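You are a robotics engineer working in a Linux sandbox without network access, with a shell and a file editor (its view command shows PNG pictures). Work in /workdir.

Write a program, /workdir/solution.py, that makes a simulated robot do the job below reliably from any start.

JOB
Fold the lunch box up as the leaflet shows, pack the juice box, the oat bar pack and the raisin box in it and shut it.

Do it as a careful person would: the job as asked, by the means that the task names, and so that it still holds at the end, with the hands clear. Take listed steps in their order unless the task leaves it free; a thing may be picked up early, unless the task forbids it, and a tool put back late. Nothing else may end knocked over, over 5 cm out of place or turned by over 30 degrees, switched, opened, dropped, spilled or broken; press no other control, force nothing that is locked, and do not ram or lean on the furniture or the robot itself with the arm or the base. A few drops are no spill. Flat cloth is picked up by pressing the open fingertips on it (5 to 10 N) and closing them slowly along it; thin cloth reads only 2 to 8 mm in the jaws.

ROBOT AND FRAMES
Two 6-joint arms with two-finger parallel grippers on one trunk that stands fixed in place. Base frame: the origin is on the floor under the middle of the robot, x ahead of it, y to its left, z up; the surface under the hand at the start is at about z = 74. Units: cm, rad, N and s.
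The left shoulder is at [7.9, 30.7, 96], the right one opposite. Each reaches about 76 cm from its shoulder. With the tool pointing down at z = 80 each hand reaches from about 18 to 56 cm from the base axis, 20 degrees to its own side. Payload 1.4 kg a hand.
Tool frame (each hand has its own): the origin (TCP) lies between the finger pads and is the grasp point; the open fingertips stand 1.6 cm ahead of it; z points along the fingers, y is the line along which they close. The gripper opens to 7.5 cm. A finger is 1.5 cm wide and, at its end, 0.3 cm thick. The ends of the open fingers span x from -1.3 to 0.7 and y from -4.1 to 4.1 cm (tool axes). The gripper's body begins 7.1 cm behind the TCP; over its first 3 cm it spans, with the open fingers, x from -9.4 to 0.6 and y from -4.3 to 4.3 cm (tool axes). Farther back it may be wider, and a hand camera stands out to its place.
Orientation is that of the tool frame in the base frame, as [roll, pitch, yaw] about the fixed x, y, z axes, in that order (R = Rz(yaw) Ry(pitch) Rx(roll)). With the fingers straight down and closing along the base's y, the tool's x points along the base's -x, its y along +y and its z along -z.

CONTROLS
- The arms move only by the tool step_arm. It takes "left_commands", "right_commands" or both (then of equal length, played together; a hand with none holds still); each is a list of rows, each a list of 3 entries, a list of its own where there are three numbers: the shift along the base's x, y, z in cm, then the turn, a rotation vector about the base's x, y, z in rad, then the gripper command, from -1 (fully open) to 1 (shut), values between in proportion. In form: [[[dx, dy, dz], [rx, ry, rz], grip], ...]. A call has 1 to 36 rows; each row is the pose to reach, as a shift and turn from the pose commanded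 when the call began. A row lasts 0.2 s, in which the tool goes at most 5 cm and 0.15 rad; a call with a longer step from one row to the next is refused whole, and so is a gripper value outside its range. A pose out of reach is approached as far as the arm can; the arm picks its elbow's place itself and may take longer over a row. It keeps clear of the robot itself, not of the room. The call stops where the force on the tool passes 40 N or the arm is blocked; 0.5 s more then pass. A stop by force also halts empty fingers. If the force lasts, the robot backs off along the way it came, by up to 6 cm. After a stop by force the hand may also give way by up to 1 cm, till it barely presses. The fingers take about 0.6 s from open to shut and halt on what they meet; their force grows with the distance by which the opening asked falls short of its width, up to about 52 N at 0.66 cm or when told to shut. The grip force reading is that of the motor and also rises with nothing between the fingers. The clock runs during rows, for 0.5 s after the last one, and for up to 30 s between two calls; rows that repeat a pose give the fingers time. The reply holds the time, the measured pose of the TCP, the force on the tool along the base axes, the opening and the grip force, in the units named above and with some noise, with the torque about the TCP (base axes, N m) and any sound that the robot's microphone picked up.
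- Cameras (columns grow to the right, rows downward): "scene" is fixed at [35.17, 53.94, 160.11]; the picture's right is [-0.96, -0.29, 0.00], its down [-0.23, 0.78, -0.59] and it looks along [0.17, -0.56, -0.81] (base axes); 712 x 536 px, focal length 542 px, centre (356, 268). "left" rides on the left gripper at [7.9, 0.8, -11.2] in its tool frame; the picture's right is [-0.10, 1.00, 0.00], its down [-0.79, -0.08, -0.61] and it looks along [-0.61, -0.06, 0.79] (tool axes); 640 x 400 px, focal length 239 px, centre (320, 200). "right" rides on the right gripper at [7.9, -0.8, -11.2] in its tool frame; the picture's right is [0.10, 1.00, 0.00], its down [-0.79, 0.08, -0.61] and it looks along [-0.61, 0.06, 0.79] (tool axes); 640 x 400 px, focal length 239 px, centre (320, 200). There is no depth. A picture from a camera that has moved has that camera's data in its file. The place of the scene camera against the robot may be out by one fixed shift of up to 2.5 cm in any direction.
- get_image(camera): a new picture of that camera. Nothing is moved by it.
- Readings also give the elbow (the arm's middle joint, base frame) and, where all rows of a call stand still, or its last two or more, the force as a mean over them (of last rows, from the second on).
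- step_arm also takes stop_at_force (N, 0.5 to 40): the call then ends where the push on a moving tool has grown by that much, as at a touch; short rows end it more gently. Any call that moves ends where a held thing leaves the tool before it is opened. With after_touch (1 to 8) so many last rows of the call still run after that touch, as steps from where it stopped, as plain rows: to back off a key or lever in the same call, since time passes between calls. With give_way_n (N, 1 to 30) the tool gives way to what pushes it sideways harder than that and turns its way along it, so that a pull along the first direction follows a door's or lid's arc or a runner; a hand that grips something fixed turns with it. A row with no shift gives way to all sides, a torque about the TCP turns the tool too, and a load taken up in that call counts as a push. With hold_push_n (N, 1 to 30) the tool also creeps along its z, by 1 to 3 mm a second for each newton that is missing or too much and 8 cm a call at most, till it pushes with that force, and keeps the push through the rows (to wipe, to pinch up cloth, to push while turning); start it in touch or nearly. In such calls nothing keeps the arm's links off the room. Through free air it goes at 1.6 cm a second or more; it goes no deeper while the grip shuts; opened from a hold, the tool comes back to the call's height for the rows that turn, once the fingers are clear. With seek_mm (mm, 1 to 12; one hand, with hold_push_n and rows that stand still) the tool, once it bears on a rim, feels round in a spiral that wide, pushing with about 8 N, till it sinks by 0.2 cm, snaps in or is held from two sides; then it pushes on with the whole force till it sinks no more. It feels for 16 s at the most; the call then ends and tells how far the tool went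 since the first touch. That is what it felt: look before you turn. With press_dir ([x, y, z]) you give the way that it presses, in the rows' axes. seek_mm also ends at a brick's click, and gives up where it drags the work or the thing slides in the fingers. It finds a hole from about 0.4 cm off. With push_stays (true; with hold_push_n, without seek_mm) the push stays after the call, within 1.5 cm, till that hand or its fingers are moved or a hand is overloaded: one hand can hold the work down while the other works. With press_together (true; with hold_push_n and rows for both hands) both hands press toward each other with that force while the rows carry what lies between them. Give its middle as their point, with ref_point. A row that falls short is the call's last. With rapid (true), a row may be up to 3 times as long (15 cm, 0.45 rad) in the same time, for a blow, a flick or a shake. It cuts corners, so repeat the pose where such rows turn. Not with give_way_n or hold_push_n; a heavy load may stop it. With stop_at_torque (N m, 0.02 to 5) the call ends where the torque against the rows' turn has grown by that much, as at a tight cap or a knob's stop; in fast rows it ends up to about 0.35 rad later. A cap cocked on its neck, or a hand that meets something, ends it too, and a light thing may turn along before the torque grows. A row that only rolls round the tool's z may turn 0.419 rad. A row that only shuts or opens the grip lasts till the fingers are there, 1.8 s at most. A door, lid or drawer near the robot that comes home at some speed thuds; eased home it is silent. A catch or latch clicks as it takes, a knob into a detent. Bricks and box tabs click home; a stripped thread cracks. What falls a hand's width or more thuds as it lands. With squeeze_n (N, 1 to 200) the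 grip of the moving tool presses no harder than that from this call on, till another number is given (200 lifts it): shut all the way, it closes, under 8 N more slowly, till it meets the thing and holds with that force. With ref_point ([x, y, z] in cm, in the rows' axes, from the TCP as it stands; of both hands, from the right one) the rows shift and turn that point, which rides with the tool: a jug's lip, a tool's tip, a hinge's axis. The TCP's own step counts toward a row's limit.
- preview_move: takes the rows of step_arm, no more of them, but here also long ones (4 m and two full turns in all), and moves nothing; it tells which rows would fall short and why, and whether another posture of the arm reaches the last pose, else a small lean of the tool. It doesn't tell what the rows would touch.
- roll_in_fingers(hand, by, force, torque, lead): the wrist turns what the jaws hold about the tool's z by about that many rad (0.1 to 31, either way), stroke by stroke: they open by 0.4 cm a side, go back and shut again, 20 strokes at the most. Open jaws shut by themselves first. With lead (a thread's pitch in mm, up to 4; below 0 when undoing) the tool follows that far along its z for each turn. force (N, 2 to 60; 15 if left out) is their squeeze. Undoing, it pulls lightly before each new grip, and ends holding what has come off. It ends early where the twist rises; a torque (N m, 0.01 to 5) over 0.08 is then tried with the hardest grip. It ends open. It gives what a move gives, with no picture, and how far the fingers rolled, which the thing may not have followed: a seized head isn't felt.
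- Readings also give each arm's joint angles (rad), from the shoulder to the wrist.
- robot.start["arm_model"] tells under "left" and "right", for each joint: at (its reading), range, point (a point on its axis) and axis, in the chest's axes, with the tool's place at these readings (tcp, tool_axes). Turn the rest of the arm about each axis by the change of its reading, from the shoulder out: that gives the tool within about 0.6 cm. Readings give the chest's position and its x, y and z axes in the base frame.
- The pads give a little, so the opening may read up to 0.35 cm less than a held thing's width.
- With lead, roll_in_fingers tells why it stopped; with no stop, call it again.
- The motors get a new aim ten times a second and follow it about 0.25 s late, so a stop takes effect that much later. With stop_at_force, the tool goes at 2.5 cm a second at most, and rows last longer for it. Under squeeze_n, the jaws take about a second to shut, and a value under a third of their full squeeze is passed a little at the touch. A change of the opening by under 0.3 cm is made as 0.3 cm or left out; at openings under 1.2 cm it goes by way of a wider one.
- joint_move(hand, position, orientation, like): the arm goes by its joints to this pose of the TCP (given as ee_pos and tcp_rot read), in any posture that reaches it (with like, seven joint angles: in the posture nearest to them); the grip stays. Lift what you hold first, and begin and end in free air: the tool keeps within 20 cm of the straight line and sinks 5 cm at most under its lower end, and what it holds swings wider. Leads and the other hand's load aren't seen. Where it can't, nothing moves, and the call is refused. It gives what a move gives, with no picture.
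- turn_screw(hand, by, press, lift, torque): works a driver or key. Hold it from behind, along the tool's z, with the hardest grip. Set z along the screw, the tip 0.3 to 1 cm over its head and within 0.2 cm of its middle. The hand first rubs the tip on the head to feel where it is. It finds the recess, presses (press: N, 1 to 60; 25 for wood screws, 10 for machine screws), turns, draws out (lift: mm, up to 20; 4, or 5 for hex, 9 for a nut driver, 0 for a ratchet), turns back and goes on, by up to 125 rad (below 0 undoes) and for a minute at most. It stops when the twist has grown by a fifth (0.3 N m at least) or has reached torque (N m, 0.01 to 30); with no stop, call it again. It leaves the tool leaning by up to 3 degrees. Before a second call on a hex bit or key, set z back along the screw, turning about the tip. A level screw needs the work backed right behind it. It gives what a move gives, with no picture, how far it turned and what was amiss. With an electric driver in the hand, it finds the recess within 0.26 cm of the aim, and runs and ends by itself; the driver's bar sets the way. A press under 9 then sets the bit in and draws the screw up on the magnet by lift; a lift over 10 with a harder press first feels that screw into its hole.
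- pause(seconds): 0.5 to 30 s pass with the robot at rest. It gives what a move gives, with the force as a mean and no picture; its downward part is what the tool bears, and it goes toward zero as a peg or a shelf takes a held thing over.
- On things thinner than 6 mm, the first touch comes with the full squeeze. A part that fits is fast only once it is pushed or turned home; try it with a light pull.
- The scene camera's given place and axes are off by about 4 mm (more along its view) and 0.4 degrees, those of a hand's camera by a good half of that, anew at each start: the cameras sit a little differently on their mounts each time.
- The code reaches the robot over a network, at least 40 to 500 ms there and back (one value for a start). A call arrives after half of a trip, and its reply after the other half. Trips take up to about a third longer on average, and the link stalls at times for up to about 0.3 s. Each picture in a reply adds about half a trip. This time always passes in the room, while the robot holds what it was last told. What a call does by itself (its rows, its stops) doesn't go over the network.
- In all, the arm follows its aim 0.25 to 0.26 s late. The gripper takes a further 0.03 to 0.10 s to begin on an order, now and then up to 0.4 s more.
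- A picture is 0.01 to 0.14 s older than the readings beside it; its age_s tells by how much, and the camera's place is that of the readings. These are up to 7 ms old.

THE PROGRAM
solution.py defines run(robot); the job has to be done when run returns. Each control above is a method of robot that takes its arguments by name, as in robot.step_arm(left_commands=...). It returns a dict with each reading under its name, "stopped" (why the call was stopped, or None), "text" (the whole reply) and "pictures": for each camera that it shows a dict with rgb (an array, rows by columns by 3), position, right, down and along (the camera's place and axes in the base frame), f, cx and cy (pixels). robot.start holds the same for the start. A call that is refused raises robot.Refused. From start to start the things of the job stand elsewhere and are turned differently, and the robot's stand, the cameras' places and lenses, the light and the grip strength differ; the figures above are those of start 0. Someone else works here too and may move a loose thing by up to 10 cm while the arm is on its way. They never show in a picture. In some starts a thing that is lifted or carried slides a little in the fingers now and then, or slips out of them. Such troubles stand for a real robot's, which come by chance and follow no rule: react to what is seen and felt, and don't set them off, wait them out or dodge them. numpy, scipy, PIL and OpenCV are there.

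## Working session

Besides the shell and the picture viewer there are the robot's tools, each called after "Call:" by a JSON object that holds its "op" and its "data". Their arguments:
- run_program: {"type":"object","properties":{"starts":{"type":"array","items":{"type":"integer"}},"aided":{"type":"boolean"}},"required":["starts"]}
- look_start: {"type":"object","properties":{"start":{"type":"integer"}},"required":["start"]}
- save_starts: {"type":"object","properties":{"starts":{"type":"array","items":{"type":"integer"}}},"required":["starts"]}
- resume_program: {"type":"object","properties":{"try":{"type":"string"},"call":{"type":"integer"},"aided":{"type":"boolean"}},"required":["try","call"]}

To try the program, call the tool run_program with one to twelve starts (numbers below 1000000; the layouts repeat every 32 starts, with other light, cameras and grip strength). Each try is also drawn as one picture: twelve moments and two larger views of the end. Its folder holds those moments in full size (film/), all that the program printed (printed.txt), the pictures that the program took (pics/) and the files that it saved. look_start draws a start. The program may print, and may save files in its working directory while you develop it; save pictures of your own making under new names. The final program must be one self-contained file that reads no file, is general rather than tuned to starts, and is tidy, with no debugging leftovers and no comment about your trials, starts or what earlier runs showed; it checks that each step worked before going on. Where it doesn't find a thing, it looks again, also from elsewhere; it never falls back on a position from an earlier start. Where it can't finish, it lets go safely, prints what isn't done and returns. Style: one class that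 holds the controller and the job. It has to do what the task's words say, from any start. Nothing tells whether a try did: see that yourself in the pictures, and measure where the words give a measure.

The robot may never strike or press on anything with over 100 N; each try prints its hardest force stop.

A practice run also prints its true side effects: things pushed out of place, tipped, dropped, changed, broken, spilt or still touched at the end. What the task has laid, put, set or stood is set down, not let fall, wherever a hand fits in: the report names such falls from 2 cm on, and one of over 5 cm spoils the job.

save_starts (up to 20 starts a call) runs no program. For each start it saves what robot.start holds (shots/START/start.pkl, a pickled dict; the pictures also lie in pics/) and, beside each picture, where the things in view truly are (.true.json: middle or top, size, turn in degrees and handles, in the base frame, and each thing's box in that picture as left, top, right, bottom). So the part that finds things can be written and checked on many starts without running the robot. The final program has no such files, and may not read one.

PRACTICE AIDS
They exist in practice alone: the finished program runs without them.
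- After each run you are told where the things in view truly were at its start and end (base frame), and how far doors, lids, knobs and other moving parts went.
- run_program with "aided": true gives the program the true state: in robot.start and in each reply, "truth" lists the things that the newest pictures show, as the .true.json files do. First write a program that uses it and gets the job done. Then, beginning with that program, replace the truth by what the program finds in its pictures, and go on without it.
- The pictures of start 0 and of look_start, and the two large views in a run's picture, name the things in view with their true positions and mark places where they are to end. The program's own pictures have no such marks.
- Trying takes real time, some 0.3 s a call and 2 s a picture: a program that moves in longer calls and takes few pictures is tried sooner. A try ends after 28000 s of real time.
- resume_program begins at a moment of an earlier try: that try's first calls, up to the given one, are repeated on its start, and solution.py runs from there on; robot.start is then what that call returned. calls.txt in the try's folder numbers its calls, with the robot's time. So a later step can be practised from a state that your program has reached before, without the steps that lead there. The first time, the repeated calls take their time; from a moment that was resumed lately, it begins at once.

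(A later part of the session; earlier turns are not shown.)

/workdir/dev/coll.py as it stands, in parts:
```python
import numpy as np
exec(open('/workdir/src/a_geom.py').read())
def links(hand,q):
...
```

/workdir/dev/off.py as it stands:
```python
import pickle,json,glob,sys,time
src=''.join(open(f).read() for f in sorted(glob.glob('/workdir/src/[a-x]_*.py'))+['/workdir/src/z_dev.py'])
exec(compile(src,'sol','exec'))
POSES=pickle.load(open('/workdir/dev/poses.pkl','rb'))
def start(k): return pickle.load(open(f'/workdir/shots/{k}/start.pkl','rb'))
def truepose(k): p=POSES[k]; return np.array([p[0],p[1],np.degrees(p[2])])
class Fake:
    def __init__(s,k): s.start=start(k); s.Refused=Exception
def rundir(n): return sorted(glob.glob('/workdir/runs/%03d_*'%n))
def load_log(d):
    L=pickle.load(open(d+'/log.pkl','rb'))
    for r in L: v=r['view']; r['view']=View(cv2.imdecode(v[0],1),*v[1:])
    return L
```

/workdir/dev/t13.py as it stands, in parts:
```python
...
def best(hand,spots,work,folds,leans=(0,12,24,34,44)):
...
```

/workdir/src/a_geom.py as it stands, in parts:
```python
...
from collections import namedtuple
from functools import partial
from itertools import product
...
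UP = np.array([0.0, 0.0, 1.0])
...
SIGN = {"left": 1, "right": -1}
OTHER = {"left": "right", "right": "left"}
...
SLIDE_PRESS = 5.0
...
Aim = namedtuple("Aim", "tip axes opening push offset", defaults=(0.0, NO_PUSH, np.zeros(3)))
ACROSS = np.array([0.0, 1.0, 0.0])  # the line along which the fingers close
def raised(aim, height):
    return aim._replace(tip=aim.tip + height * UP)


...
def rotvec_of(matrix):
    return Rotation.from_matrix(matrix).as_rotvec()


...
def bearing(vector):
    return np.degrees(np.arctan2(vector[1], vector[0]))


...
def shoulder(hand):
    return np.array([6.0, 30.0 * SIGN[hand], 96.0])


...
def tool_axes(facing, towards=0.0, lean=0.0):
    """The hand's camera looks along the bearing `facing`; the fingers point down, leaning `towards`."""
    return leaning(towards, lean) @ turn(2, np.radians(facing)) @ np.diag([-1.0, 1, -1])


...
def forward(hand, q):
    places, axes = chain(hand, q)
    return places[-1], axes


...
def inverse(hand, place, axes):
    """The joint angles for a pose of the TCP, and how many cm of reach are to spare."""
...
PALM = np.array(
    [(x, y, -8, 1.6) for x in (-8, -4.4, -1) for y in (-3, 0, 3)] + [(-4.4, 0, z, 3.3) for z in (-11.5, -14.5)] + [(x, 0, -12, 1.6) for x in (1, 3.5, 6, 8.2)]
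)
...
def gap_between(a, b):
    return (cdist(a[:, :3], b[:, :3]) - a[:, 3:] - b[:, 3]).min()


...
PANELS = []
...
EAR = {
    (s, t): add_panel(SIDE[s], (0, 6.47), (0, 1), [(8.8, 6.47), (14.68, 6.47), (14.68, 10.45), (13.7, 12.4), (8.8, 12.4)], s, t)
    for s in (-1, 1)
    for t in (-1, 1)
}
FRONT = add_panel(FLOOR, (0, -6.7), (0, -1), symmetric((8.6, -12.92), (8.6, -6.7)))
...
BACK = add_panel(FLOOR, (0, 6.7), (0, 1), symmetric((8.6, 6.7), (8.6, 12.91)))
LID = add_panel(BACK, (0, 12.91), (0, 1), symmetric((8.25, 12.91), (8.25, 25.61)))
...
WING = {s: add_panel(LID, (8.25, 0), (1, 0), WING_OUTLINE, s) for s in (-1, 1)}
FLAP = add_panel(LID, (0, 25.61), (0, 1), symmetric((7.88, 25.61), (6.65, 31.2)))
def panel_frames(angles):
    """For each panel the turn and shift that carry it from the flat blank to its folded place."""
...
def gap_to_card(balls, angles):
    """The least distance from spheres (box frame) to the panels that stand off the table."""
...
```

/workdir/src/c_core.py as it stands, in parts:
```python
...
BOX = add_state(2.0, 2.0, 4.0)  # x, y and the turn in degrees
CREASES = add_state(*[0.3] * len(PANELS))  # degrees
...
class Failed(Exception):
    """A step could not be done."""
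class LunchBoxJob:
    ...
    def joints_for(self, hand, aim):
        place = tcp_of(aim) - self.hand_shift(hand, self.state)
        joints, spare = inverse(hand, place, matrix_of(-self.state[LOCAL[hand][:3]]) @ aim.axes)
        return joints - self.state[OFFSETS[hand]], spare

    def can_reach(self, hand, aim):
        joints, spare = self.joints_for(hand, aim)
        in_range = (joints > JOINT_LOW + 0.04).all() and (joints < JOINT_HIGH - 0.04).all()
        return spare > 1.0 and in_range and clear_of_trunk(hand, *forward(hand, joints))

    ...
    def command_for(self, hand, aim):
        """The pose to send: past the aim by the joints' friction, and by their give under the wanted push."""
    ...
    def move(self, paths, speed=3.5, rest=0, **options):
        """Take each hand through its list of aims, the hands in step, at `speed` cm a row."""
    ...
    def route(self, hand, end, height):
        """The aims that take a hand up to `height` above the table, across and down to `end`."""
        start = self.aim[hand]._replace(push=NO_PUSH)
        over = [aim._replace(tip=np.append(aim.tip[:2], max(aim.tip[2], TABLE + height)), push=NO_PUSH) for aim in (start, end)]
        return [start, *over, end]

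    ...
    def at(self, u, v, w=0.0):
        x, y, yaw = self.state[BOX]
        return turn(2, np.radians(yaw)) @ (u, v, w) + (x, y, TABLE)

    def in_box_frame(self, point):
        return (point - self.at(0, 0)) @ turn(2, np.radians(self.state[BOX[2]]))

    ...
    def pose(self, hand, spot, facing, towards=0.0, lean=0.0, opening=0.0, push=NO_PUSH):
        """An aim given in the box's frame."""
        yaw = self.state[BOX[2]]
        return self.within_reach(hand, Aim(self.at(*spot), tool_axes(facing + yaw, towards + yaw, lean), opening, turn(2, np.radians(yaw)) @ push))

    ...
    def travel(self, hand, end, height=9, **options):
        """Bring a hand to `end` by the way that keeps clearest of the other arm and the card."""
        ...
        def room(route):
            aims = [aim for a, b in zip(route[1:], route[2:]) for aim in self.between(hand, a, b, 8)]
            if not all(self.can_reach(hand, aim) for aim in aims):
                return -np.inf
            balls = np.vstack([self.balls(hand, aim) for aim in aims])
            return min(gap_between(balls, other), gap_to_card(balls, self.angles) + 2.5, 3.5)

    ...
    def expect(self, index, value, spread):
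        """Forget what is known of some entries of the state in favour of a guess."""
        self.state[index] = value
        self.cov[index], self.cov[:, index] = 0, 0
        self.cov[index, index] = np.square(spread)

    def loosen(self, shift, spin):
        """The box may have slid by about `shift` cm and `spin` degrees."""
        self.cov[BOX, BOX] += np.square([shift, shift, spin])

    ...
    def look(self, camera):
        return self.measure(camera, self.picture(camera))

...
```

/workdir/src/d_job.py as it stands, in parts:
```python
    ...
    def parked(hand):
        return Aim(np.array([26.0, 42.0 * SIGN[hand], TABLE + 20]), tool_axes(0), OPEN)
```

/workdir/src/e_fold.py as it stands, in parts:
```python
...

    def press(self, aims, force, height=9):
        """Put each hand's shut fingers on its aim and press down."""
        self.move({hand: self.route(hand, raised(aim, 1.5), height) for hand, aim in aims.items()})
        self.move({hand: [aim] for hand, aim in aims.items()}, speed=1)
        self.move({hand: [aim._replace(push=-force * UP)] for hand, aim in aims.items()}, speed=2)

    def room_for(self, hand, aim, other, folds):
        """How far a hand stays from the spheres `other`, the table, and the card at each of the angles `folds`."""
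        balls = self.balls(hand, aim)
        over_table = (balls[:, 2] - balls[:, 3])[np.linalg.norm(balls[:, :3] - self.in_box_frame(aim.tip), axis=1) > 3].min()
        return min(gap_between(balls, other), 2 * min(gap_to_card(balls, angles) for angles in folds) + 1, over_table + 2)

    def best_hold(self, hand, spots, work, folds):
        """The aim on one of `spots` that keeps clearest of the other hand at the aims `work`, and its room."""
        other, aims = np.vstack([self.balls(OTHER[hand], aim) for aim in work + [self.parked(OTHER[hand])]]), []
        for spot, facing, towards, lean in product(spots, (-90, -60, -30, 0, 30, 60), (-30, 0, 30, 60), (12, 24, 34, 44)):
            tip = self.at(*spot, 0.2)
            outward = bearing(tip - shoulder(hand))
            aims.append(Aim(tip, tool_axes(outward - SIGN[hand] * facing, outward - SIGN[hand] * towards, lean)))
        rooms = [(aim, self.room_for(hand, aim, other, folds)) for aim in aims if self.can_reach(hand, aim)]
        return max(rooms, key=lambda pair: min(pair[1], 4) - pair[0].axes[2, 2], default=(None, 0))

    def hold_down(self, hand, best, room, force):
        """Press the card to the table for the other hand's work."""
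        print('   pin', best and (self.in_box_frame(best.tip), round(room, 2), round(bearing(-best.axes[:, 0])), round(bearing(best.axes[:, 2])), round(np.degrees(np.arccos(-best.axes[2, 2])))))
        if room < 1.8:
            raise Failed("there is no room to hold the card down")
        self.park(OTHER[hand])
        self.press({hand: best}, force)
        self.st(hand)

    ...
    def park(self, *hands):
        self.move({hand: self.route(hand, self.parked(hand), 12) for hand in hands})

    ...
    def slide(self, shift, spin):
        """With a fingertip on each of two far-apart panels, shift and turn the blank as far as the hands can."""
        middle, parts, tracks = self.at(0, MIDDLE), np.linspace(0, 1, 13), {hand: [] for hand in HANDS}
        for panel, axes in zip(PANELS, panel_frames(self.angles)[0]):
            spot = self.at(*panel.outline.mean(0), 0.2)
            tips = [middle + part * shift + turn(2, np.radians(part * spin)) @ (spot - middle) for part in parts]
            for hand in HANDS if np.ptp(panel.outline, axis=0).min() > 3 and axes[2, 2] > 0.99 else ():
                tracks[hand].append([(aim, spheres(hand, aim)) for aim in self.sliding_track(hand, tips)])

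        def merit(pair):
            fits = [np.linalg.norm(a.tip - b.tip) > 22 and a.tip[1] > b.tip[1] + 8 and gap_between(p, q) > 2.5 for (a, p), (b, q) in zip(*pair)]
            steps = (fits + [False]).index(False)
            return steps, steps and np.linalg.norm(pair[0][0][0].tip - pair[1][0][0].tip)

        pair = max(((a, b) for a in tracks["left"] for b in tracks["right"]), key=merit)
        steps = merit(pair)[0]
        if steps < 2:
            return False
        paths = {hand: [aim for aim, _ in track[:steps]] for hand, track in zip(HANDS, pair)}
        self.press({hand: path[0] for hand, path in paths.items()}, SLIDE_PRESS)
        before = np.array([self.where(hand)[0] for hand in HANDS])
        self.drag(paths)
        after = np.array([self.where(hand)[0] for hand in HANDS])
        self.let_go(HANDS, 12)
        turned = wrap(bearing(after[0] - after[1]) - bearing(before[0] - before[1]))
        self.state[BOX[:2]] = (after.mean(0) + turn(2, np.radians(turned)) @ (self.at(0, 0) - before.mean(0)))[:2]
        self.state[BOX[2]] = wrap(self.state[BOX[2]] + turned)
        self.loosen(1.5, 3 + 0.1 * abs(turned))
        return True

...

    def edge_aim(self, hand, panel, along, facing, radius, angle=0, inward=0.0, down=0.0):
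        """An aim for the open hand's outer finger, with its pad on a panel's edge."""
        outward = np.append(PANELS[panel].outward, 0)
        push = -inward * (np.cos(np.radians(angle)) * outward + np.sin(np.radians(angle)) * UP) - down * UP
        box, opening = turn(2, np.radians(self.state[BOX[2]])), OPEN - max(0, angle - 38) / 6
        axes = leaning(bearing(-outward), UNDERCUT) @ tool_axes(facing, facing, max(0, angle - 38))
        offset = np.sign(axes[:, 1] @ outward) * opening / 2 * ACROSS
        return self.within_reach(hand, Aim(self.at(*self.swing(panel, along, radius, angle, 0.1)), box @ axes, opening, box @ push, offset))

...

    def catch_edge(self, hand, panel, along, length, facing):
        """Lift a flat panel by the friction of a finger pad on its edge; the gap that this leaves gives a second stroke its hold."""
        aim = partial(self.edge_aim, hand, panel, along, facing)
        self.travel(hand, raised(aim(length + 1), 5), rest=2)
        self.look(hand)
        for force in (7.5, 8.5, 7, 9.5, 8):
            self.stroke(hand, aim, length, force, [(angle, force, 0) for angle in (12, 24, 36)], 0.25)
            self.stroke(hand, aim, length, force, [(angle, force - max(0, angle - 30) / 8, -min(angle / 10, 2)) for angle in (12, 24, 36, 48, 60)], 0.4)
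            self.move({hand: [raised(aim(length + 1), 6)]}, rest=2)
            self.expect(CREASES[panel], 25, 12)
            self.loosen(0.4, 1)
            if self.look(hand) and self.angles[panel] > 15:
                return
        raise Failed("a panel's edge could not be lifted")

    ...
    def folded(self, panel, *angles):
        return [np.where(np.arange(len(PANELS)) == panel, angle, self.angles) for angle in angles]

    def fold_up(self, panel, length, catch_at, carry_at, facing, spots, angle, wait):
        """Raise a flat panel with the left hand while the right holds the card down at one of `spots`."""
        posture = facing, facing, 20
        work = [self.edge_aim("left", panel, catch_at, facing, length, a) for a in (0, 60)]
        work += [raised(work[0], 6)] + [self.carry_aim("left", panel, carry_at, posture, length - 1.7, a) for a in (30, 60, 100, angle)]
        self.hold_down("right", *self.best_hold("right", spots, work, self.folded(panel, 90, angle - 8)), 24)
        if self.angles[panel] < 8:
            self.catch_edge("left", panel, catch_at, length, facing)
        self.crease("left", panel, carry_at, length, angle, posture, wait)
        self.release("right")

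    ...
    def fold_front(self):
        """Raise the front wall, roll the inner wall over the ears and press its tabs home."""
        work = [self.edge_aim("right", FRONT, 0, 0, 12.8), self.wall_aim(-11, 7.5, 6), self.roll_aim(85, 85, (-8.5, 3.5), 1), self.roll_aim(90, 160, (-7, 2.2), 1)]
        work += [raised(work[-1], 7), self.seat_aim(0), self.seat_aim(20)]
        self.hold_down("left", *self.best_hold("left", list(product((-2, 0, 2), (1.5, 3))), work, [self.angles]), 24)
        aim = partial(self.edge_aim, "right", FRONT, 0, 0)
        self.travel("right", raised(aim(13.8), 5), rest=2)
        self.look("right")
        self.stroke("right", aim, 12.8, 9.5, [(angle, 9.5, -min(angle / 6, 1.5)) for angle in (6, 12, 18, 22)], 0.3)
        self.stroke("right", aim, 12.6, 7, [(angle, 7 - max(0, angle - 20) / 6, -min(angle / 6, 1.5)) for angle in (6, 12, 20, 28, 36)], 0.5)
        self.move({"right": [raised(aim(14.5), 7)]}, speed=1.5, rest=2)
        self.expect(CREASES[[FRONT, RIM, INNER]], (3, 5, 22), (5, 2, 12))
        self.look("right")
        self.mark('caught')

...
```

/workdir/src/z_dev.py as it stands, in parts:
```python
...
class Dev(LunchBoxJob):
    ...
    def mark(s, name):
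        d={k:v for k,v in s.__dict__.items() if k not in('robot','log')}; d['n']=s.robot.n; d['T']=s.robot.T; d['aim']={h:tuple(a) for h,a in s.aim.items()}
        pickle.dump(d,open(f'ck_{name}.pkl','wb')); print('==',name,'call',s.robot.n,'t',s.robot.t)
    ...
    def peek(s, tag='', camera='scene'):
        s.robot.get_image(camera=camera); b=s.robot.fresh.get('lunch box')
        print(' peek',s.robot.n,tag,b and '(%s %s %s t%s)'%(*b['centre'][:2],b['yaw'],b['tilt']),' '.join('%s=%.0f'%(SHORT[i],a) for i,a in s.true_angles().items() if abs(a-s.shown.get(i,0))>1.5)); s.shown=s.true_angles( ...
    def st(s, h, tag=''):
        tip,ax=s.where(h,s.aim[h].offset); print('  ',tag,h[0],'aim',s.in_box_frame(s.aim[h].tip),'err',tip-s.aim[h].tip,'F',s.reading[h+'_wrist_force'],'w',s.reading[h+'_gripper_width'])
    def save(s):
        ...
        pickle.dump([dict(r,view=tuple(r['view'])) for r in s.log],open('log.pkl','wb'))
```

```bash
cd /workdir; python3 - <<'E'
p='src/e_fold.py'; s=open(p).read()
s=s.replace("def edge_aim(self, hand, panel, along, facing, radius,","def edge_aim(self, hand, panel, along, posture, radius,")
s=s.replace("@ tool_axes(facing, facing, max(0, angle - 38))","@ tool_axes(*posture[:2], np.interp(angle, (38, 60), (0, posture[2])))")
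s=s.replace("def catch_edge(self, hand, panel, along, length, facing):","def catch_edge(self, hand, panel, along, length, posture):").replace("partial(self.edge_aim, hand, panel, along, facing)","partial(self.edge_aim, hand, panel, along, posture)")
s=s.replace("carry_at, facing, spots, angle, wait):","carry_at, posture, spots, angle, wait):").replace("        posture = facing, facing, 20\n","")
s=s.replace('catch_at, facing, length, a) for a in (0, 60)]','catch_at, posture, length, a) for a in (0, 36, 60)]').replace('catch_at, length, facing)','catch_at, length, posture)')
s=s.replace('self.edge_aim("right", FRONT, 0, 0, 12.8)','self.edge_aim("right", FRONT, 0, (0, 0, 0), 12.8)').replace('partial(self.edge_aim, "right", FRONT, 0, 0)','partial(self.edge_aim, "right", FRONT, 0, (0, 0, 0))')
open(p,'w').write(s)
E
cat > dev/f4.py <<'E'
def run(robot):
    j=Dev(robot,'/workdir/runs/069_start22/ck_w1.pkl'); j.use_truth=True; j.edge=19; h='right'
    try:
        j.fold_up(WING[-1],5.52,21.4,22,(90,-90,15),list(product((4,2,0),(14.5,17,20))),164,1); j.mark('w2')
        j.fold_up(FLAP,5.59,0,0,(0,0,20),list(product((-3,0,3),(14,16))),178,15); j.mark('flap')
        j.look('scene')
    except Failed as e: print('FAILED',e)
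    finally: j.save()
E
./mk f4
```

```text
(no output)
```

Call:
{"op": "resume_program", "data": {"try": "069_start22", "call": 245, "aided": true}}

```text
start 22: the program ran to its end; ended at 616 s after 4 calls; force stops 0; side effects: none; picture: runs/070_start22/film.png
truly, at the start (base frame, cm): lunch box middle [38.9, 14.1, 74.1], turned 13.0 degrees; juice box middle [52.2, -18.5, 75.5], turned -35.0 degrees; lunch box inside top [38.9, 14.2, 74.2], turned 13.0 degrees; oat bar pack middle [36.4, -24.3, 74.9], turned -127.0 degrees; raisin box middle [22.9, -16.9, 75.0], turned 37.0 degrees; lunch box left side middle [27.5, 11.4, 74.1], turned to -0.0 degrees (shut 90.0, open 0.0); lunch box left front ear middle [29.6, 2.3, 74.1], turned to -0.0 degrees (shut 90.0, open 0.0); lunch box left back ear middle [25.4, 20.6, 74.1], turned to 0.0 degrees (shut 90.0, open 0.0); lunch box front wall middle [41.1, 4.5, 74.1], turned to -0.0 degrees (shut 90.0, open 0.0); lunch box back wall middle [36.7, 23.6, 74.1], turned to -0.0 degrees (shut 90.0, open 0.0); lunch box wall top middle [41.9, 1.2, 74.1], turned to -0.0 degrees (shut 90.0, open 0.0); lunch box inner wall middle [42.6, -2.0, 74.1], turned to -0.0 degrees (shut 90.0, open 0.0); lunch box right side middle [50.3, 16.7, 74.1], turned to -0.0 degrees (shut 90.0, open 0.0); lunch box left lid wing middle [24.2, 30.8, 74.1], turned to 0.0 degrees (shut 90.0, open 0.0); lunch box lid middle [34.6, 32.8, 74.1], turned to 0.0 degrees (shut 90.0, open 0.0); lunch box right front ear middle [52.4, 7.5, 74.1], turned to -0.0 degrees (shut 90.0, open 0.0)
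truly, at the end (base frame, cm): lunch box middle [40.1, 6.2, 74.1], turned 3.0 degrees; juice box middle [52.2, -18.5, 75.5], turned -35.0 degrees; lunch box inside top [40.1, 6.3, 74.2], turned 3.0 degrees; oat bar pack middle [36.4, -24.3, 74.9], turned -127.0 degrees; raisin box middle [22.9, -16.9, 75.0], turned 37.0 degrees; lunch box lid middle [39.0, 25.4, 74.1], turned to 0.0 degrees (shut 90.0, open 0.0); lunch box right lid wing middle [46.9, 26.2, 76.4], turned to 98.3 degrees (shut 90.0, open 0.0); lunch box back wall middle [39.5, 16.0, 74.1], turned to -0.0 degrees (shut 90.0, open 0.0); lunch box right back ear middle [45.5, 13.9, 77.2], turned to 72.4 degrees (shut 90.0, open 0.0); lunch box lid flap middle [38.5, 34.4, 74.1], turned to 0.0 degrees (shut 90.0, open 0.0); lunch box left back ear middle [34.0, 12.5, 77.2], turned to 86.1 degrees (shut 90.0, open 0.0); lunch box left lid wing middle [28.4, 25.2, 74.1], turned to 0.5 degrees (shut 90.0, open 0.0); lunch box right side middle [48.7, 6.7, 77.2], turned to 89.3 degrees (shut 90.0, open 0.0); lunch box left side middle [31.5, 5.7, 77.2], turned to 89.3 degrees (shut 90.0, open 0.0); lunch box inner wall middle [40.5, 0.0, 77.2], turned to 89.2 degrees (shut 90.0, open 0.0); lunch box front wall middle [40.5, -0.5, 77.2], turned to 89.6 degrees (shut 90.0, open 0.0)
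truly, parts that move: lunch box left side turns from 90 (shut) to 0 (open) degrees: -0 at the start, -0 to 89.3 on the way, 89.3 at the end; lunch box left front ear turns from 90 (shut) to 0 (open) degrees: -0 at the start, -0 to -0 on the way, -0 at the end; lunch box left back ear turns from 90 (shut) to 0 (open) degrees: 0 at the start, 0 to 86.1 on the way, 86.1 at the end; lunch box front wall turns from 90 (shut) to 0 (open) degrees: -0 at the start, -0 to 89.6 on the way, 89.6 at the end; lunch box back wall turns from 90 (shut) to 0 (open) degrees: -0 at the start, -0.1 to -0 on the way, -0 at the end; lunch box wall top turns from 90 (shut) to 0 (open) degrees: -0 at the start, -0 to 90.3 on the way, 90.1 at the end; lunch box inner wall turns from 90 (shut) to 0 (open) degrees: -0 at the start, -0 to 89.2 on the way, 89.2 at the end; lunch box right side turns from 90 (shut) to 0 (open) degrees: -0 at the start, -0 to 89.3 on the way, 89.3 at the end
   pin (array([ 4. , 17. ,  0.2]), np.float64(3.03), 124, 85, 44)
   ! 249 {'stopped': 'stopped in row 5 (right hand): the arm was blocked (hand on something outside); the commanded pose is now the measure
FAILED stopped in row 5 (right hand): the arm was blocked (hand on something outside); the commanded pose is now the measured one
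```

```bash
cd /workdir/dev; cat > t14.py <<'E'
exec(open('off.py').read())
np.set_printoptions(precision=2)
j=Dev(Fake(22),'/workdir/runs/069_start22/ck_w1.pkl')
for h,spot,f,t,l in (('right',(4,17),124,85,44),('right',(-5,14.5),120,30,24),('left',(0,1.5),-1,-66,34)):
  for F in (24,):
    a=Aim(j.at(*spot,.2),tool_axes(f,t,l),0,-F*UP)
    q=j.joints_for(h,a)[0]; p0,a0=forward(h,q); p,ax=j.command_for(h,a)
    q2=inverse(h,p,ax)[0]
    print(h,l,F,'dist',np.linalg.norm(p-p0).round(1),p-p0,'rot',np.linalg.norm(rotvec_of(ax@a0.T)).round(2),'dq',q2-q,'spare',inverse(h,p,ax)[1],j.joints_for(h,a)[1])
E
python3 t14.py; grep -h "blocked" ../runs/0[2-6]*/printed.txt | cut -c1-120 | sort | uniq -c | head
```

```text
right 44 24 dist 10.5 [-4.08 -5.45 -7.93] rot 0.28 dq [0.   0.09 0.05 0.14 0.03 0.01] spare 3.0229845788907497 2.6052619928774092
right 24 24 dist 10.6 [-4.46 -5.08 -8.2 ] rot 0.27 dq [ 0.    0.12  0.06  0.07 -0.12  0.03] spare 2.0639015815592145 1.647098563408548
left 34 24 dist 10.6 [-6.77  5.3  -6.2 ] rot 0.35 dq [ 0.    0.1   0.06  0.15  0.16 -0.04] spare 22.44626972463436 21.271319685288393
      1    ! 35 {'stopped': 'stopped in row 10 (right hand): the arm was blocked (hand on something outside); the commanded pose
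      1    ! 36 {'stopped': 'stopped in row 4 (right hand): the arm was blocked (hand on something outside); the commanded pose 
      1    ! 44 {'stopped': 'stopped in row 4 (right hand): the arm was blocked (hand on something outside); the commanded pose 
      1    ! 91 {'stopped': 'stopped in row 14 (right hand): the arm was blocked (hand on something outside); the commanded pose
      1 <run_path>.Failed: stopped in row 4 (right hand): the arm was blocked (hand on something outside); the commanded pose is
```

```bash
cd /workdir; python3 - <<'E'
p='src/e_fold.py'; s=open(p).read()
a=s.index('    def press('); b=s.index('    def room_for(')
s=s[:a]+'''    def press(self, aims, push, height=9):
        """Put each hand's shut fingers on its aim and push; less hard, if the arm counts as blocked."""
        self.move({hand: self.route(hand, raised(aim, 1.5), height) for hand, aim in aims.items()})
        self.move({hand: [aim] for hand, aim in aims.items()}, speed=1)
        for share in (1, 0.8, 0.6):
            with suppress(Failed):
                return self.move({hand: [aim._replace(push=share * push)] for hand, aim in aims.items()}, speed=2)
        raise Failed("the card could not be pressed down")

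'''+s[b:]
s=s.replace('''    def hold_down(self, hand, best, room, force):
        """Press the card to the table for the other hand's work."""''','''    def hold_down(self, hand, best, room, force, brace=(0, 0)):
        """Press the card to the table for the other hand's work, braced along `brace` against its push."""''')
s=s.replace("self.press({hand: best}, force)","self.press({hand: best}, self.at(*brace, -force) - self.at(0, 0))")
s=s.replace("for hand, path in paths.items()}, SLIDE_PRESS)","for hand, path in paths.items()}, -SLIDE_PRESS * UP)")
s=s.replace("self.folded(panel, 90, angle - 8)), 24)","self.folded(panel, 90, angle - 8)), 18, 3 * PANELS[panel].outward)")
s=s.replace("work, [self.angles]), 24)","work, [self.angles]), 20, (0, -3))")
open(p,'w').write(s)
p='src/a_geom.py'; s=open(p).read()
s=s.replace("from functools import partial","from contextlib import suppress\nfrom functools import partial")
open(p,'w').write(s)
E
./mk f4
```

```text
(no output)
```

Call:
{"op": "resume_program", "data": {"try": "069_start22", "call": 245, "aided": true}}

```text
start 22: the program ran to its end; ended at 620 s after 6 calls; force stops 0; side effects: none; picture: runs/071_start22/film.png
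truly, at the start (base frame, cm): lunch box middle [38.9, 14.1, 74.1], turned 13.0 degrees; juice box middle [52.2, -18.5, 75.5], turned -35.0 degrees; lunch box inside top [38.9, 14.2, 74.2], turned 13.0 degrees; oat bar pack middle [36.4, -24.3, 74.9], turned -127.0 degrees; raisin box middle [22.9, -16.9, 75.0], turned 37.0 degrees; lunch box left side middle [27.5, 11.4, 74.1], turned to -0.0 degrees (shut 90.0, open 0.0); lunch box left front ear middle [29.6, 2.3, 74.1], turned to -0.0 degrees (shut 90.0, open 0.0); lunch box left back ear middle [25.4, 20.6, 74.1], turned to 0.0 degrees (shut 90.0, open 0.0); lunch box front wall middle [41.1, 4.5, 74.1], turned to -0.0 degrees (shut 90.0, open 0.0); lunch box back wall middle [36.7, 23.6, 74.1], turned to -0.0 degrees (shut 90.0, open 0.0); lunch box wall top middle [41.9, 1.2, 74.1], turned to -0.0 degrees (shut 90.0, open 0.0); lunch box inner wall middle [42.6, -2.0, 74.1], turned to -0.0 degrees (shut 90.0, open 0.0); lunch box right side middle [50.3, 16.7, 74.1], turned to -0.0 degrees (shut 90.0, open 0.0); lunch box left lid wing middle [24.2, 30.8, 74.1], turned to 0.0 degrees (shut 90.0, open 0.0); lunch box lid middle [34.6, 32.8, 74.1], turned to 0.0 degrees (shut 90.0, open 0.0); lunch box right front ear middle [52.4, 7.5, 74.1], turned to -0.0 degrees (shut 90.0, open 0.0)
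truly, at the end (base frame, cm): lunch box middle [40.3, 6.2, 74.1], turned 4.0 degrees; juice box middle [52.2, -18.5, 75.5], turned -35.0 degrees; lunch box lid middle [39.1, 25.4, 74.1], turned to 0.0 degrees (shut 90.0, open 0.0); lunch box right lid wing middle [46.9, 26.3, 76.4], turned to 98.3 degrees (shut 90.0, open 0.0); lunch box back wall middle [39.7, 16.0, 74.1], turned to -0.0 degrees (shut 90.0, open 0.0); lunch box right back ear middle [45.7, 13.9, 77.2], turned to 72.4 degrees (shut 90.0, open 0.0); lunch box left back ear middle [34.2, 12.5, 77.2], turned to 86.1 degrees (shut 90.0, open 0.0); lunch box lid flap middle [38.5, 34.4, 74.1], turned to 0.0 degrees (shut 90.0, open 0.0); lunch box left lid wing middle [28.5, 25.1, 74.1], turned to 0.5 degrees (shut 90.0, open 0.0); lunch box right side middle [49.0, 6.8, 77.2], turned to 89.3 degrees (shut 90.0, open 0.0); lunch box inner wall middle [40.7, 0.0, 77.2], turned to 89.2 degrees (shut 90.0, open 0.0); leaflet middle [72.2, 16.8, 87.3], turned -100.0 degrees
truly, parts that move: lunch box left side turns from 90 (shut) to 0 (open) degrees: -0 at the start, -0 to 89.3 on the way, 89.3 at the end; lunch box left front ear turns from 90 (shut) to 0 (open) degrees: -0 at the start, -0 to -0 on the way, -0 at the end; lunch box left back ear turns from 90 (shut) to 0 (open) degrees: 0 at the start, 0 to 86.1 on the way, 86.1 at the end; lunch box front wall turns from 90 (shut) to 0 (open) degrees: -0 at the start, -0 to -0 on the way, -0 at the end; lunch box back wall turns from 90 (shut) to 0 (open) degrees: -0 at the start, -0.1 to -0 on the way, -0 at the end; lunch box wall top turns from 90 (shut) to 0 (open) degrees: -0 at the start, -0 to 90.1 on the way, 90.1 at the end; lunch box inner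 wall turns from 90 (shut) to 0 (open) degrees: -0 at the start, -0 to 89.2 on the way, 89.2 at the end; lunch box right side turns from 90 (shut) to 0 (open) degrees: -0 at the start, -0 to 89.3 on the way, 89.3 at the end
   pin (array([ 4. , 17. ,  0.2]), np.float64(3.03), 124, 85, 44)
   ! 249 {'stopped': 'stopped in row 4 (right hand): the arm was blocked (hand on something outside); the commanded pose is now the measure
   ! 250 {'stopped': 'stopped in row 5 (right hand): the arm was blocked (hand on something outside); the commanded pose is now the measure
   ! 251 {'stopped': 'stopped in row 4 (right hand): the arm was blocked (hand on something outside); the commanded pose is now the measure
FAILED the card could not be pressed down
```

```bash
cd /workdir; python3 -c "
import cv2
im=cv2.imread('runs/071_start22/film.png'); print(im.shape); h=im.shape[0]
cv2.imwrite('dev/v.png',im[int(h*.55):])"
```

```text
(1000, 1280, 3)
```

View /workdir/dev/v.png

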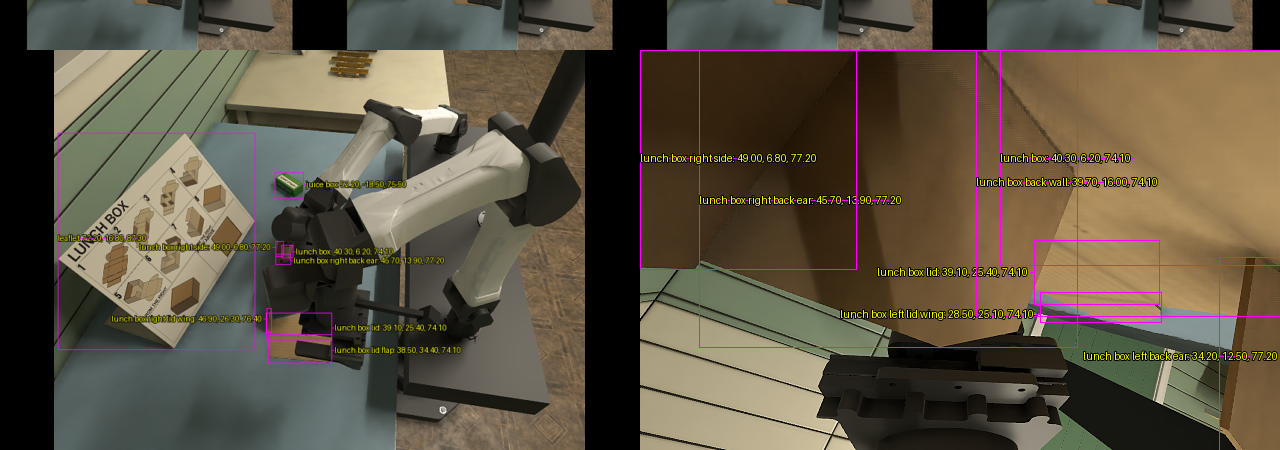

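```bash
cd /workdir; python3 - <<'E'
p='src/e_fold.py'; s=open(p).read()
a=s.index('    def room_for('); b=s.index('    def hold_down(')
s=s[:a]+'''    def room_for(self, hand, aim, other, folds):
        """How far a hand stays from the spheres `other`, the table, and the card at each of the angles `folds`."""
        balls = self.balls(hand, aim)
        from_tip = np.linalg.norm(balls[:, :3] - self.in_box_frame(aim.tip), axis=1)
        swaying = balls + np.outer(0.08 * from_tip, (0, 0, 0, 1))
        over_table = (swaying[:, 2] - swaying[:, 3])[from_tip > 3].min()
        return min(gap_between(balls, other), min(gap_to_card(swaying, angles) for angles in folds) + 2, over_table + 2.5)

    def best_hold(self, hand, spots, work, folds):
        """The aim on one of `spots` that keeps clearest of the other hand at the aims `work`, and its room."""
        other, aims = np.vstack([self.balls(OTHER[hand], aim) for aim in work + [self.parked(OTHER[hand])]]), []
        for spot, facing, towards, lean in product(spots, range(-90, 91, 30), (-30, 0, 30, 60), (12, 24, 34, 44)):
            tip = self.at(*spot, 0.2)
            outward = bearing(tip - shoulder(hand))
            aims.append(Aim(tip, tool_axes(outward - SIGN[hand] * facing, outward - SIGN[hand] * towards, lean)))
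        rooms = [(aim, self.room_for(hand, aim, other, folds)) for aim in aims if self.can_reach(hand, aim)]
        return max(rooms, key=lambda pair: min(pair[1], 4) - pair[0].axes[2, 2], default=(None, 0))

'''+s[b:]
open(p,'w').write(s)
p='src/a_geom.py'; s=open(p).read()
s=s.replace("[(x, 0, -12, 1.6) for x in (1, 3.5, 6, 8.2)]","[(x, 0, -12, 1.6) for x in (1, 3.5, 6)] + [(8.2, 0, -12, 2.2)]")
open(p,'w').write(s)
E
cd dev; cat > t14.py <<'E'
exec(open('off.py').read())
j=Dev(Fake(22),'/workdir/runs/065_start22/ck_front.pkl')
class Out(Exception): pass
def hd(hand,best,room,*a): raise Out(f'{room:.1f}@{j.in_box_frame(best.tip)[:2].round()} f{bearing(-best.axes[:, 0]):.0f} t{bearing(best.axes[:, 2]):.0f} l{np.degrees(np.arccos(-best.axes[2, 2])):.0f}')
j.hold_down=hd
spots=list(product((0,4),(14.5,17,20)))
j.state[CREASES[EAR[1,1]]]=86
for x,y in ((38,0),(41,0),(38,3),(41,3),(40,6)):
    j.state[BOX]=(x,y,0); out=[]
    for wp in (0,92):
        j.state[CREASES[WING[1]]]=wp
        try: j.fold_up(WING[-1],5.52,21.4,22,(90,-90,15),spots,164,1)
        except (Out,Failed) as e: out.append(str(e))
    print(x,y,' | '.join(out))
E
time python3 t14.py
```

```text
38 0 3.2@[ 4. 14.] f81 t81 l34 | 3.2@[ 4. 14.] f81 t81 l34
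41 0 3.3@[ 4. 14.] f79 t79 l34 | 3.3@[ 4. 14.] f79 t79 l34
38 3 3.2@[ 4. 14.] f83 t83 l34 | 3.2@[ 4. 14.] f83 t83 l34
41 3 2.1@[ 4. 17.] f82 t82 l44 | 2.1@[ 4. 17.] f82 t82 l44
40 6 2.1@[ 0. 17.] f49 t87 l44 | 2.1@[ 0. 17.] f49 t87 l44
real	0m19.076s
user	0m16.344s
sys	0m0.254s
```

```bash
cd /workdir; ./mk f4
```

```text
(no output)
```

Call:
{"op": "resume_program", "data": {"try": "069_start22", "call": 245, "aided": true}}

```text
start 22: the program ran to its end; ended at 604 s after 0 calls; force stops 0; side effects: none; picture: runs/072_start22/film.png
truly, at the start (base frame, cm): lunch box middle [38.9, 14.1, 74.1], turned 13.0 degrees; juice box middle [52.2, -18.5, 75.5], turned -35.0 degrees; lunch box inside top [38.9, 14.2, 74.2], turned 13.0 degrees; oat bar pack middle [36.4, -24.3, 74.9], turned -127.0 degrees; raisin box middle [22.9, -16.9, 75.0], turned 37.0 degrees; lunch box left side middle [27.5, 11.4, 74.1], turned to -0.0 degrees (shut 90.0, open 0.0); lunch box left front ear middle [29.6, 2.3, 74.1], turned to -0.0 degrees (shut 90.0, open 0.0); lunch box left back ear middle [25.4, 20.6, 74.1], turned to 0.0 degrees (shut 90.0, open 0.0); lunch box front wall middle [41.1, 4.5, 74.1], turned to -0.0 degrees (shut 90.0, open 0.0); lunch box back wall middle [36.7, 23.6, 74.1], turned to -0.0 degrees (shut 90.0, open 0.0); lunch box wall top middle [41.9, 1.2, 74.1], turned to -0.0 degrees (shut 90.0, open 0.0); lunch box inner wall middle [42.6, -2.0, 74.1], turned to -0.0 degrees (shut 90.0, open 0.0); lunch box right side middle [50.3, 16.7, 74.1], turned to -0.0 degrees (shut 90.0, open 0.0); lunch box left lid wing middle [24.2, 30.8, 74.1], turned to 0.0 degrees (shut 90.0, open 0.0); lunch box lid middle [34.6, 32.8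, 74.1], turned to 0.0 degrees (shut 90.0, open 0.0); lunch box right front ear middle [52.4, 7.5, 74.1], turned to -0.0 degrees (shut 90.0, open 0.0)
truly, at the end (base frame, cm): lunch box middle [40.0, 6.0, 74.1], turned 3.0 degrees; juice box middle [52.2, -18.5, 75.5], turned -35.0 degrees; oat bar pack middle [36.4, -24.3, 74.9], turned -127.0 degrees; raisin box middle [22.9, -16.9, 75.0], turned 37.0 degrees; lunch box lid flap middle [38.4, 34.3, 74.1], turned to 0.0 degrees (shut 90.0, open 0.0); lunch box left lid wing middle [28.3, 25.0, 74.1], turned to 0.5 degrees (shut 90.0, open 0.0); lunch box lid middle [38.9, 25.3, 74.1], turned to 0.1 degrees (shut 90.0, open 0.0); lunch box right lid wing middle [46.8, 26.1, 76.4], turned to 98.3 degrees (shut 90.0, open 0.0); lunch box back wall middle [39.4, 15.8, 74.1], turned to -0.1 degrees (shut 90.0, open 0.0); lunch box right back ear middle [45.4, 13.7, 77.2], turned to 72.4 degrees (shut 90.0, open 0.0); lunch box left side middle [31.3, 5.5, 77.2], turned to 89.3 degrees (shut 90.0, open 0.0)
truly, parts that move: lunch box left side turns from 90 (shut) to 0 (open) degrees: -0 at the start, -0 to 89.3 on the way, 89.3 at the end; lunch box left front ear turns from 90 (shut) to 0 (open) degrees: -0 at the start, -0 to -0 on the way, -0 at the end; lunch box left back ear turns from 90 (shut) to 0 (open) degrees: 0 at the start, 0 to 86.1 on the way, 86.1 at the end; lunch box front wall turns from 90 (shut) to 0 (open) degrees: -0 at the start, -0 to -0 on the way, -0 at the end; lunch box back wall turns from 90 (shut) to 0 (open) degrees: -0 at the start, -0.1 to -0 on the way, -0.1 at the end; lunch box wall top turns from 90 (shut) to 0 (open) degrees: -0 at the start, -0 to -0 on the way, -0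 at the end; lunch box inner wall turns from 90 (shut) to 0 (open) degrees: -0 at the start, -0 to -0 on the way, -0 at the end; lunch box right side turns from 90 (shut) to 0 (open) degrees: -0 at the start, -0 to -0 on the way, -0 at the end
   pin (array([ 2. , 14.5,  0.2]), np.float64(1.75), 120, 85, 34)
FAILED there is no room to hold the card down
```

```bash
cd /workdir; cat >> src/e_fold.py <<'E'
    def wall_grip(self, opening):
        """An aim with the right hand astride the finished front wall."""
        return self.pose("right", (-2, -6.47, 3.4), 0, 0, 0, opening)

    def take_wall(self):
        self.travel("right", raised(self.wall_grip(4), 6), rest=2)
        self.look("right")
        self.move({"right": [raised(self.wall_grip(4), 4), self.wall_grip(4), self.wall_grip(0)]}, speed=1.5, rest=5, squeeze_n=20)

    def leave_wall(self):
        self.move({"right": [self.wall_grip(3), raised(self.wall_grip(3), 7)]}, speed=1.5, rest=2, squeeze_n=200)
        self.look("right")

    def draw_box(self, place):
        """With the front wall in the right hand's grip, draw the box to `place`."""
        self.state[BOX] = place
        self.move({"right": [self.wall_grip(0)]}, speed=1, rest=3)
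        self.loosen(0.5, 2)

E
cat > dev/f4.py <<'E'
def run(robot):
    j=Dev(robot,'/workdir/runs/069_start22/ck_w1.pkl'); j.use_truth=True; j.edge=19; h='right'
    try:
        j.take_wall(); j.st(h); j.draw_box((39,0,0)); j.st(h); j.leave_wall(); j.park(h); j.mark('moved')
        j.fold_up(WING[-1],5.52,21.4,22,(90,-90,15),list(product((4,2,0),(14.5,17,20))),164,1); j.mark('w2')
        j.fold_up(FLAP,5.59,0,0,(0,0,20),list(product((-3,0,3),(14,16))),178,15); j.mark('flap')
        j.look('scene')
    except Failed as e: print('FAILED',e)
    finally: j.save()
E
./mk f4
```

```text
(no output)
```

Call:
{"op": "resume_program", "data": {"try": "069_start22", "call": 245, "aided": true}}

```text
start 22: the program ran to its end; ended at 776 s after 62 calls; force stops 0; side effects: none; picture: runs/073_start22/film.png
truly, at the start (base frame, cm): lunch box middle [38.9, 14.1, 74.1], turned 13.0 degrees; juice box middle [52.2, -18.5, 75.5], turned -35.0 degrees; lunch box inside top [38.9, 14.2, 74.2], turned 13.0 degrees; oat bar pack middle [36.4, -24.3, 74.9], turned -127.0 degrees; raisin box middle [22.9, -16.9, 75.0], turned 37.0 degrees; lunch box left side middle [27.5, 11.4, 74.1], turned to -0.0 degrees (shut 90.0, open 0.0); lunch box left front ear middle [29.6, 2.3, 74.1], turned to -0.0 degrees (shut 90.0, open 0.0); lunch box left back ear middle [25.4, 20.6, 74.1], turned to 0.0 degrees (shut 90.0, open 0.0); lunch box front wall middle [41.1, 4.5, 74.1], turned to -0.0 degrees (shut 90.0, open 0.0); lunch box back wall middle [36.7, 23.6, 74.1], turned to -0.0 degrees (shut 90.0, open 0.0); lunch box wall top middle [41.9, 1.2, 74.1], turned to -0.0 degrees (shut 90.0, open 0.0); lunch box inner wall middle [42.6, -2.0, 74.1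], turned to -0.0 degrees (shut 90.0, open 0.0); lunch box right side middle [50.3, 16.7, 74.1], turned to -0.0 degrees (shut 90.0, open 0.0); lunch box left lid wing middle [24.2, 30.8, 74.1], turned to 0.0 degrees (shut 90.0, open 0.0); lunch box lid middle [34.6, 32.8, 74.1], turned to 0.0 degrees (shut 90.0, open 0.0); lunch box right front ear middle [52.4, 7.5, 74.1], turned to -0.0 degrees (shut 90.0, open 0.0)
truly, at the end (base frame, cm): lunch box middle [38.8, 0.3, 74.1], turned -1.0 degrees; juice box middle [52.2, -18.5, 75.5], turned -35.0 degrees; oat bar pack middle [36.4, -24.3, 74.9], turned -127.0 degrees; raisin box middle [22.9, -16.9, 75.0], turned 37.0 degrees; lunch box lid flap middle [39.3, 25.2, 76.7], turned to 103.8 degrees (shut 90.0, open 0.0); lunch box left lid wing middle [31.2, 20.0, 76.4], turned to 97.3 degrees (shut 90.0, open 0.0); lunch box lid middle [39.2, 19.5, 74.1], turned to 0.0 degrees (shut 90.0, open 0.0); lunch box right lid wing middle [47.1, 19.8, 76.4], turned to 98.2 degrees (shut 90.0, open 0.0); lunch box left back ear middle [33.3, 7.0, 77.2], turned to 86.0 degrees (shut 90.0, open 0.0); lunch box back wall middle [39.0, 10.1, 74.1], turned to -0.0 degrees (shut 90.0, open 0.0); lunch box wall top middle [38.7, -6.2, 80.3], turned to 88.6 degrees (shut 90.0, open 0.0); lunch box front wall middle [38.7, -6.5, 77.2], turned to 89.6 degrees (shut 90.0, open 0.0); lunch box inner wall middle [38.7, -5.9, 77.3], turned to 90.7 degrees (shut 90.0, open 0.0); lunch box right back ear middle [44.8, 7.5, 77.2], turned to 72.5 degrees (shut 90.0, open 0.0); lunch box right front ear middle [44.4, -6.3, 77.2], turned to 89.6 degrees (shut 90.0, open 0.0)
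truly, parts that move: lunch box left side turns from 90 (shut) to 0 (open) degrees: -0 at the start, -0 to 89.3 on the way, 89.2 at the end; lunch box left front ear turns from 90 (shut) to 0 (open) degrees: -0 at the start, -0 to 89.6 on the way, 89.6 at the end; lunch box left back ear turns from 90 (shut) to 0 (open) degrees: 0 at the start, 0 to 86.1 on the way, 86 at the end; lunch box front wall turns from 90 (shut) to 0 (open) degrees: -0 at the start, -0 to 89.7 on the way, 89.6 at the end; lunch box back wall turns from 90 (shut) to 0 (open) degrees: -0 at the start, -0.3 to 0.2 on the way, -0 at the end; lunch box wall top turns from 90 (shut) to 0 (open) degrees: -0 at the start, -0 to 90.1 on the way, 88.6 at the end; lunch box inner wall turns from 90 (shut) to 0 (open) degrees: -0 at the start, -0 to 90.7 on the way, 90.7 at the end; lunch box right side turns from 90 (shut) to 0 (open) degrees: -0 at the start, -0 to 89.3 on the way, 89.2 at the end
 look 247 r 252/286 box [40.   5.9  3.5] (40.0 6.0 3.0 t0) 
    r aim [-2.  -6.5  3.4] err [-0.2  0.  -0.3] F [0.0, -0.8, -0.2] w 0.61
    r aim [-2.  -6.5  3.4] err [-0.1 -0.1 -0.2] F [0.7, 0.8, -0.5] w 0.61
 look 251 r 255/296 box [39.  -0.2  0.2] (38.9 0.1 0.0 t0) 
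== moved call 252 t 625.6
   pin (array([-0. , 14.5,  0.2]), np.float64(2.72), 21, 83, 24)
    r aim [-0.  14.5  0.2] err [-0.2 -0.4 -0.1] F [0.3, -2.2, 18.3] w 0.0
 look 258 l 81/85 box [38.9 -0.2  0.3] (38.9 0.1 0.0 t0) 
   stroke 7.5 0.6
    l aim [-12.5  21.4   3. ] err [-0.1  0.5 -0.2] F [-4.4, -0.3, 0.2] w 7.51
 peek 262  (38.8 0.1 -1.0 t0) W-=31 W+=98
   stroke 7.5 0.7
    l aim [-10.9  21.4   4.4] err [ 0.6  0.4 -0.1] F [-2.9, -1.2, 1.4] w 3.85
 peek 267  (38.8 0.1 -1.0 t0) W-=64
 look 270 l 99/104 box [39.  -0.2 -0.7] (38.8 0.1 -1.0 t0) W-=34
    l aim [-4.6 22.   1.1] err [ 0.   0.3 -0.3] F [-0.6, -0.2, 2.8] w 0.0
 peek 274 held (38.8 0.1 -1.0 t0) W-=172
 look 276 l 102/115 box [38.8 -0.1 -0.6] (38.8 0.1 -1.0 t0) W-=97
== w2 call 279 t 695.0
   pin (array([ 3. , 14. ,  0.2]), np.float64(2.04), -14, 51, 34)
    r aim [ 3.  14.   0.2] err [-0.  -0.2 -0.1] F [-2.8, -6.5, 18.3] w 0.0
 look 285 l 111/124 box [38.8  0.  -0.6] (38.8 0.2 -1.0 t0) 
   stroke 7.5 0.4
    l aim [ 0.  29.9  3. ] err [-0.2  0.4 -0.5] F [-2.5, 7.8, 2.1] w 7.51
 peek 289  (38.8 0.2 -1.0 t0) W-=97 Fl=28
   stroke 7.5 0.2
    l aim [-0.  28.3  4.5] err [-0.2 -0.1 -0.2] F [3.2, 2.1, -1.1] w 3.85
 peek 294  (38.8 0.2 -1.0 t0) Ef+=90 Fl=62
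 look 297 l 124/136 box [38.9  0.1 -0.6] (38.8 0.2 -1.0 t0) Fl=30
    l aim [ 0.  21.7  0.1] err [-0.1  0.4  0.6] F [-1.3, 0.4, 12.5] w 0.0
 peek 301 held (38.8 0.2 -1.0 t0) Fl=172
 look 303 l 115/122 box [39.1  0.3 -0.3] (38.8 0.2 -1.0 t0) Fl=104
== flap call 306 t 775.6
 look 307 s 120/156 box [39.   0.4 -0.4] (38.8 0.3 -1.0 t0)
```

```bash
cd /workdir
cat >> src/e_fold.py <<'E'
    def lid_frame(self, back, lid):
        """The lid's axes and origin (box frame) with the back wall and the lid at these angles."""
        angles = self.angles.copy()
        angles[[BACK, LID]] = back, lid
        turns, shifts = panel_frames(angles)
        return turns, shifts

    def flap_grip(self, back, opening):
        turns, shifts = self.lid_frame(back, back / 4)
        slope = np.degrees(np.arctan2(turns[FLAP][2, 1], turns[FLAP][1, 1])) % 360
        return self.pose("left", turns[FLAP] @ (-2, 29.2, 0) + shifts[FLAP], 0, 90, slope - 90, opening)

    def lid_aim(self, back, lid, radius, force=0.0, forward=0.0):
        turns, shifts = self.lid_frame(back, lid)
        spot = turns[LID] @ (0, 12.91 + radius, -0.3) + shifts[LID]
        return self.pose("left", spot, 0, -90, np.interp(back + lid, (60, 150), (55, 20)), 0, force * turns[LID][:, 2] - forward * ACROSS)

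    def raise_back(self):
        self.take_wall()
        self.move({"right": [self.wall_grip(0)._replace(push=-4 * UP)]})
        self.travel("left", raised(self.flap_grip(0, 4), 6), rest=2)
        self.look("left")
        self.move({"left": [raised(self.flap_grip(0, 4), 3), self.flap_grip(0, 4), self.flap_grip(0, 0)]}, speed=1.5, rest=4)
        self.move({"left": [self.flap_grip(angle, 0) for angle in (8, 16, 24, 30)]}, speed=1, rest=2)
        self.st("left"); self.peek('lifted')
        self.move({"left": [self.flap_grip(14, 0), self.flap_grip(14, 4), raised(self.flap_grip(14, 4), 7)]}, speed=1.5, rest=2)
        self.expect(CREASES[[BACK, LID]], (14, 2), (6, 3))
        self.look("left")
        self.mark('lifted')
        back, lid = self.angles[[BACK, LID]]
        outside = self.lid_aim(max(3, back - 6), lid, 15)
        self.move({"left": [raised(outside, 12), outside, self.lid_aim(max(3, back - 6), lid, 11.5)]}, speed=2)
        for b in (30, 45, 60, 75, 90):
            self.move({"left": [self.lid_aim(b, b / 6, np.interp(b, (45, 90), (11.5, 6)), 1.5)]}, speed=1)
            self.st("left"); self.peek(b)
        self.mark('back')

E
cat > dev/f4.py <<'E'
def run(robot):
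    j=Dev(robot,'/workdir/runs/073_start22/ck_flap.pkl'); j.use_truth=True; j.edge=19; h='left'
    try:
        j.raise_back()
        for L in (30,45,55):
            j.move({h:[j.lid_aim(90,L,7,2.5,1)]},speed=1); j.st(h); j.peek(L)
        j.peek('','right')
    except Failed as e: print('FAILED',e)
    finally: j.save()
E
./mk f4
```

```text
(no output)
```

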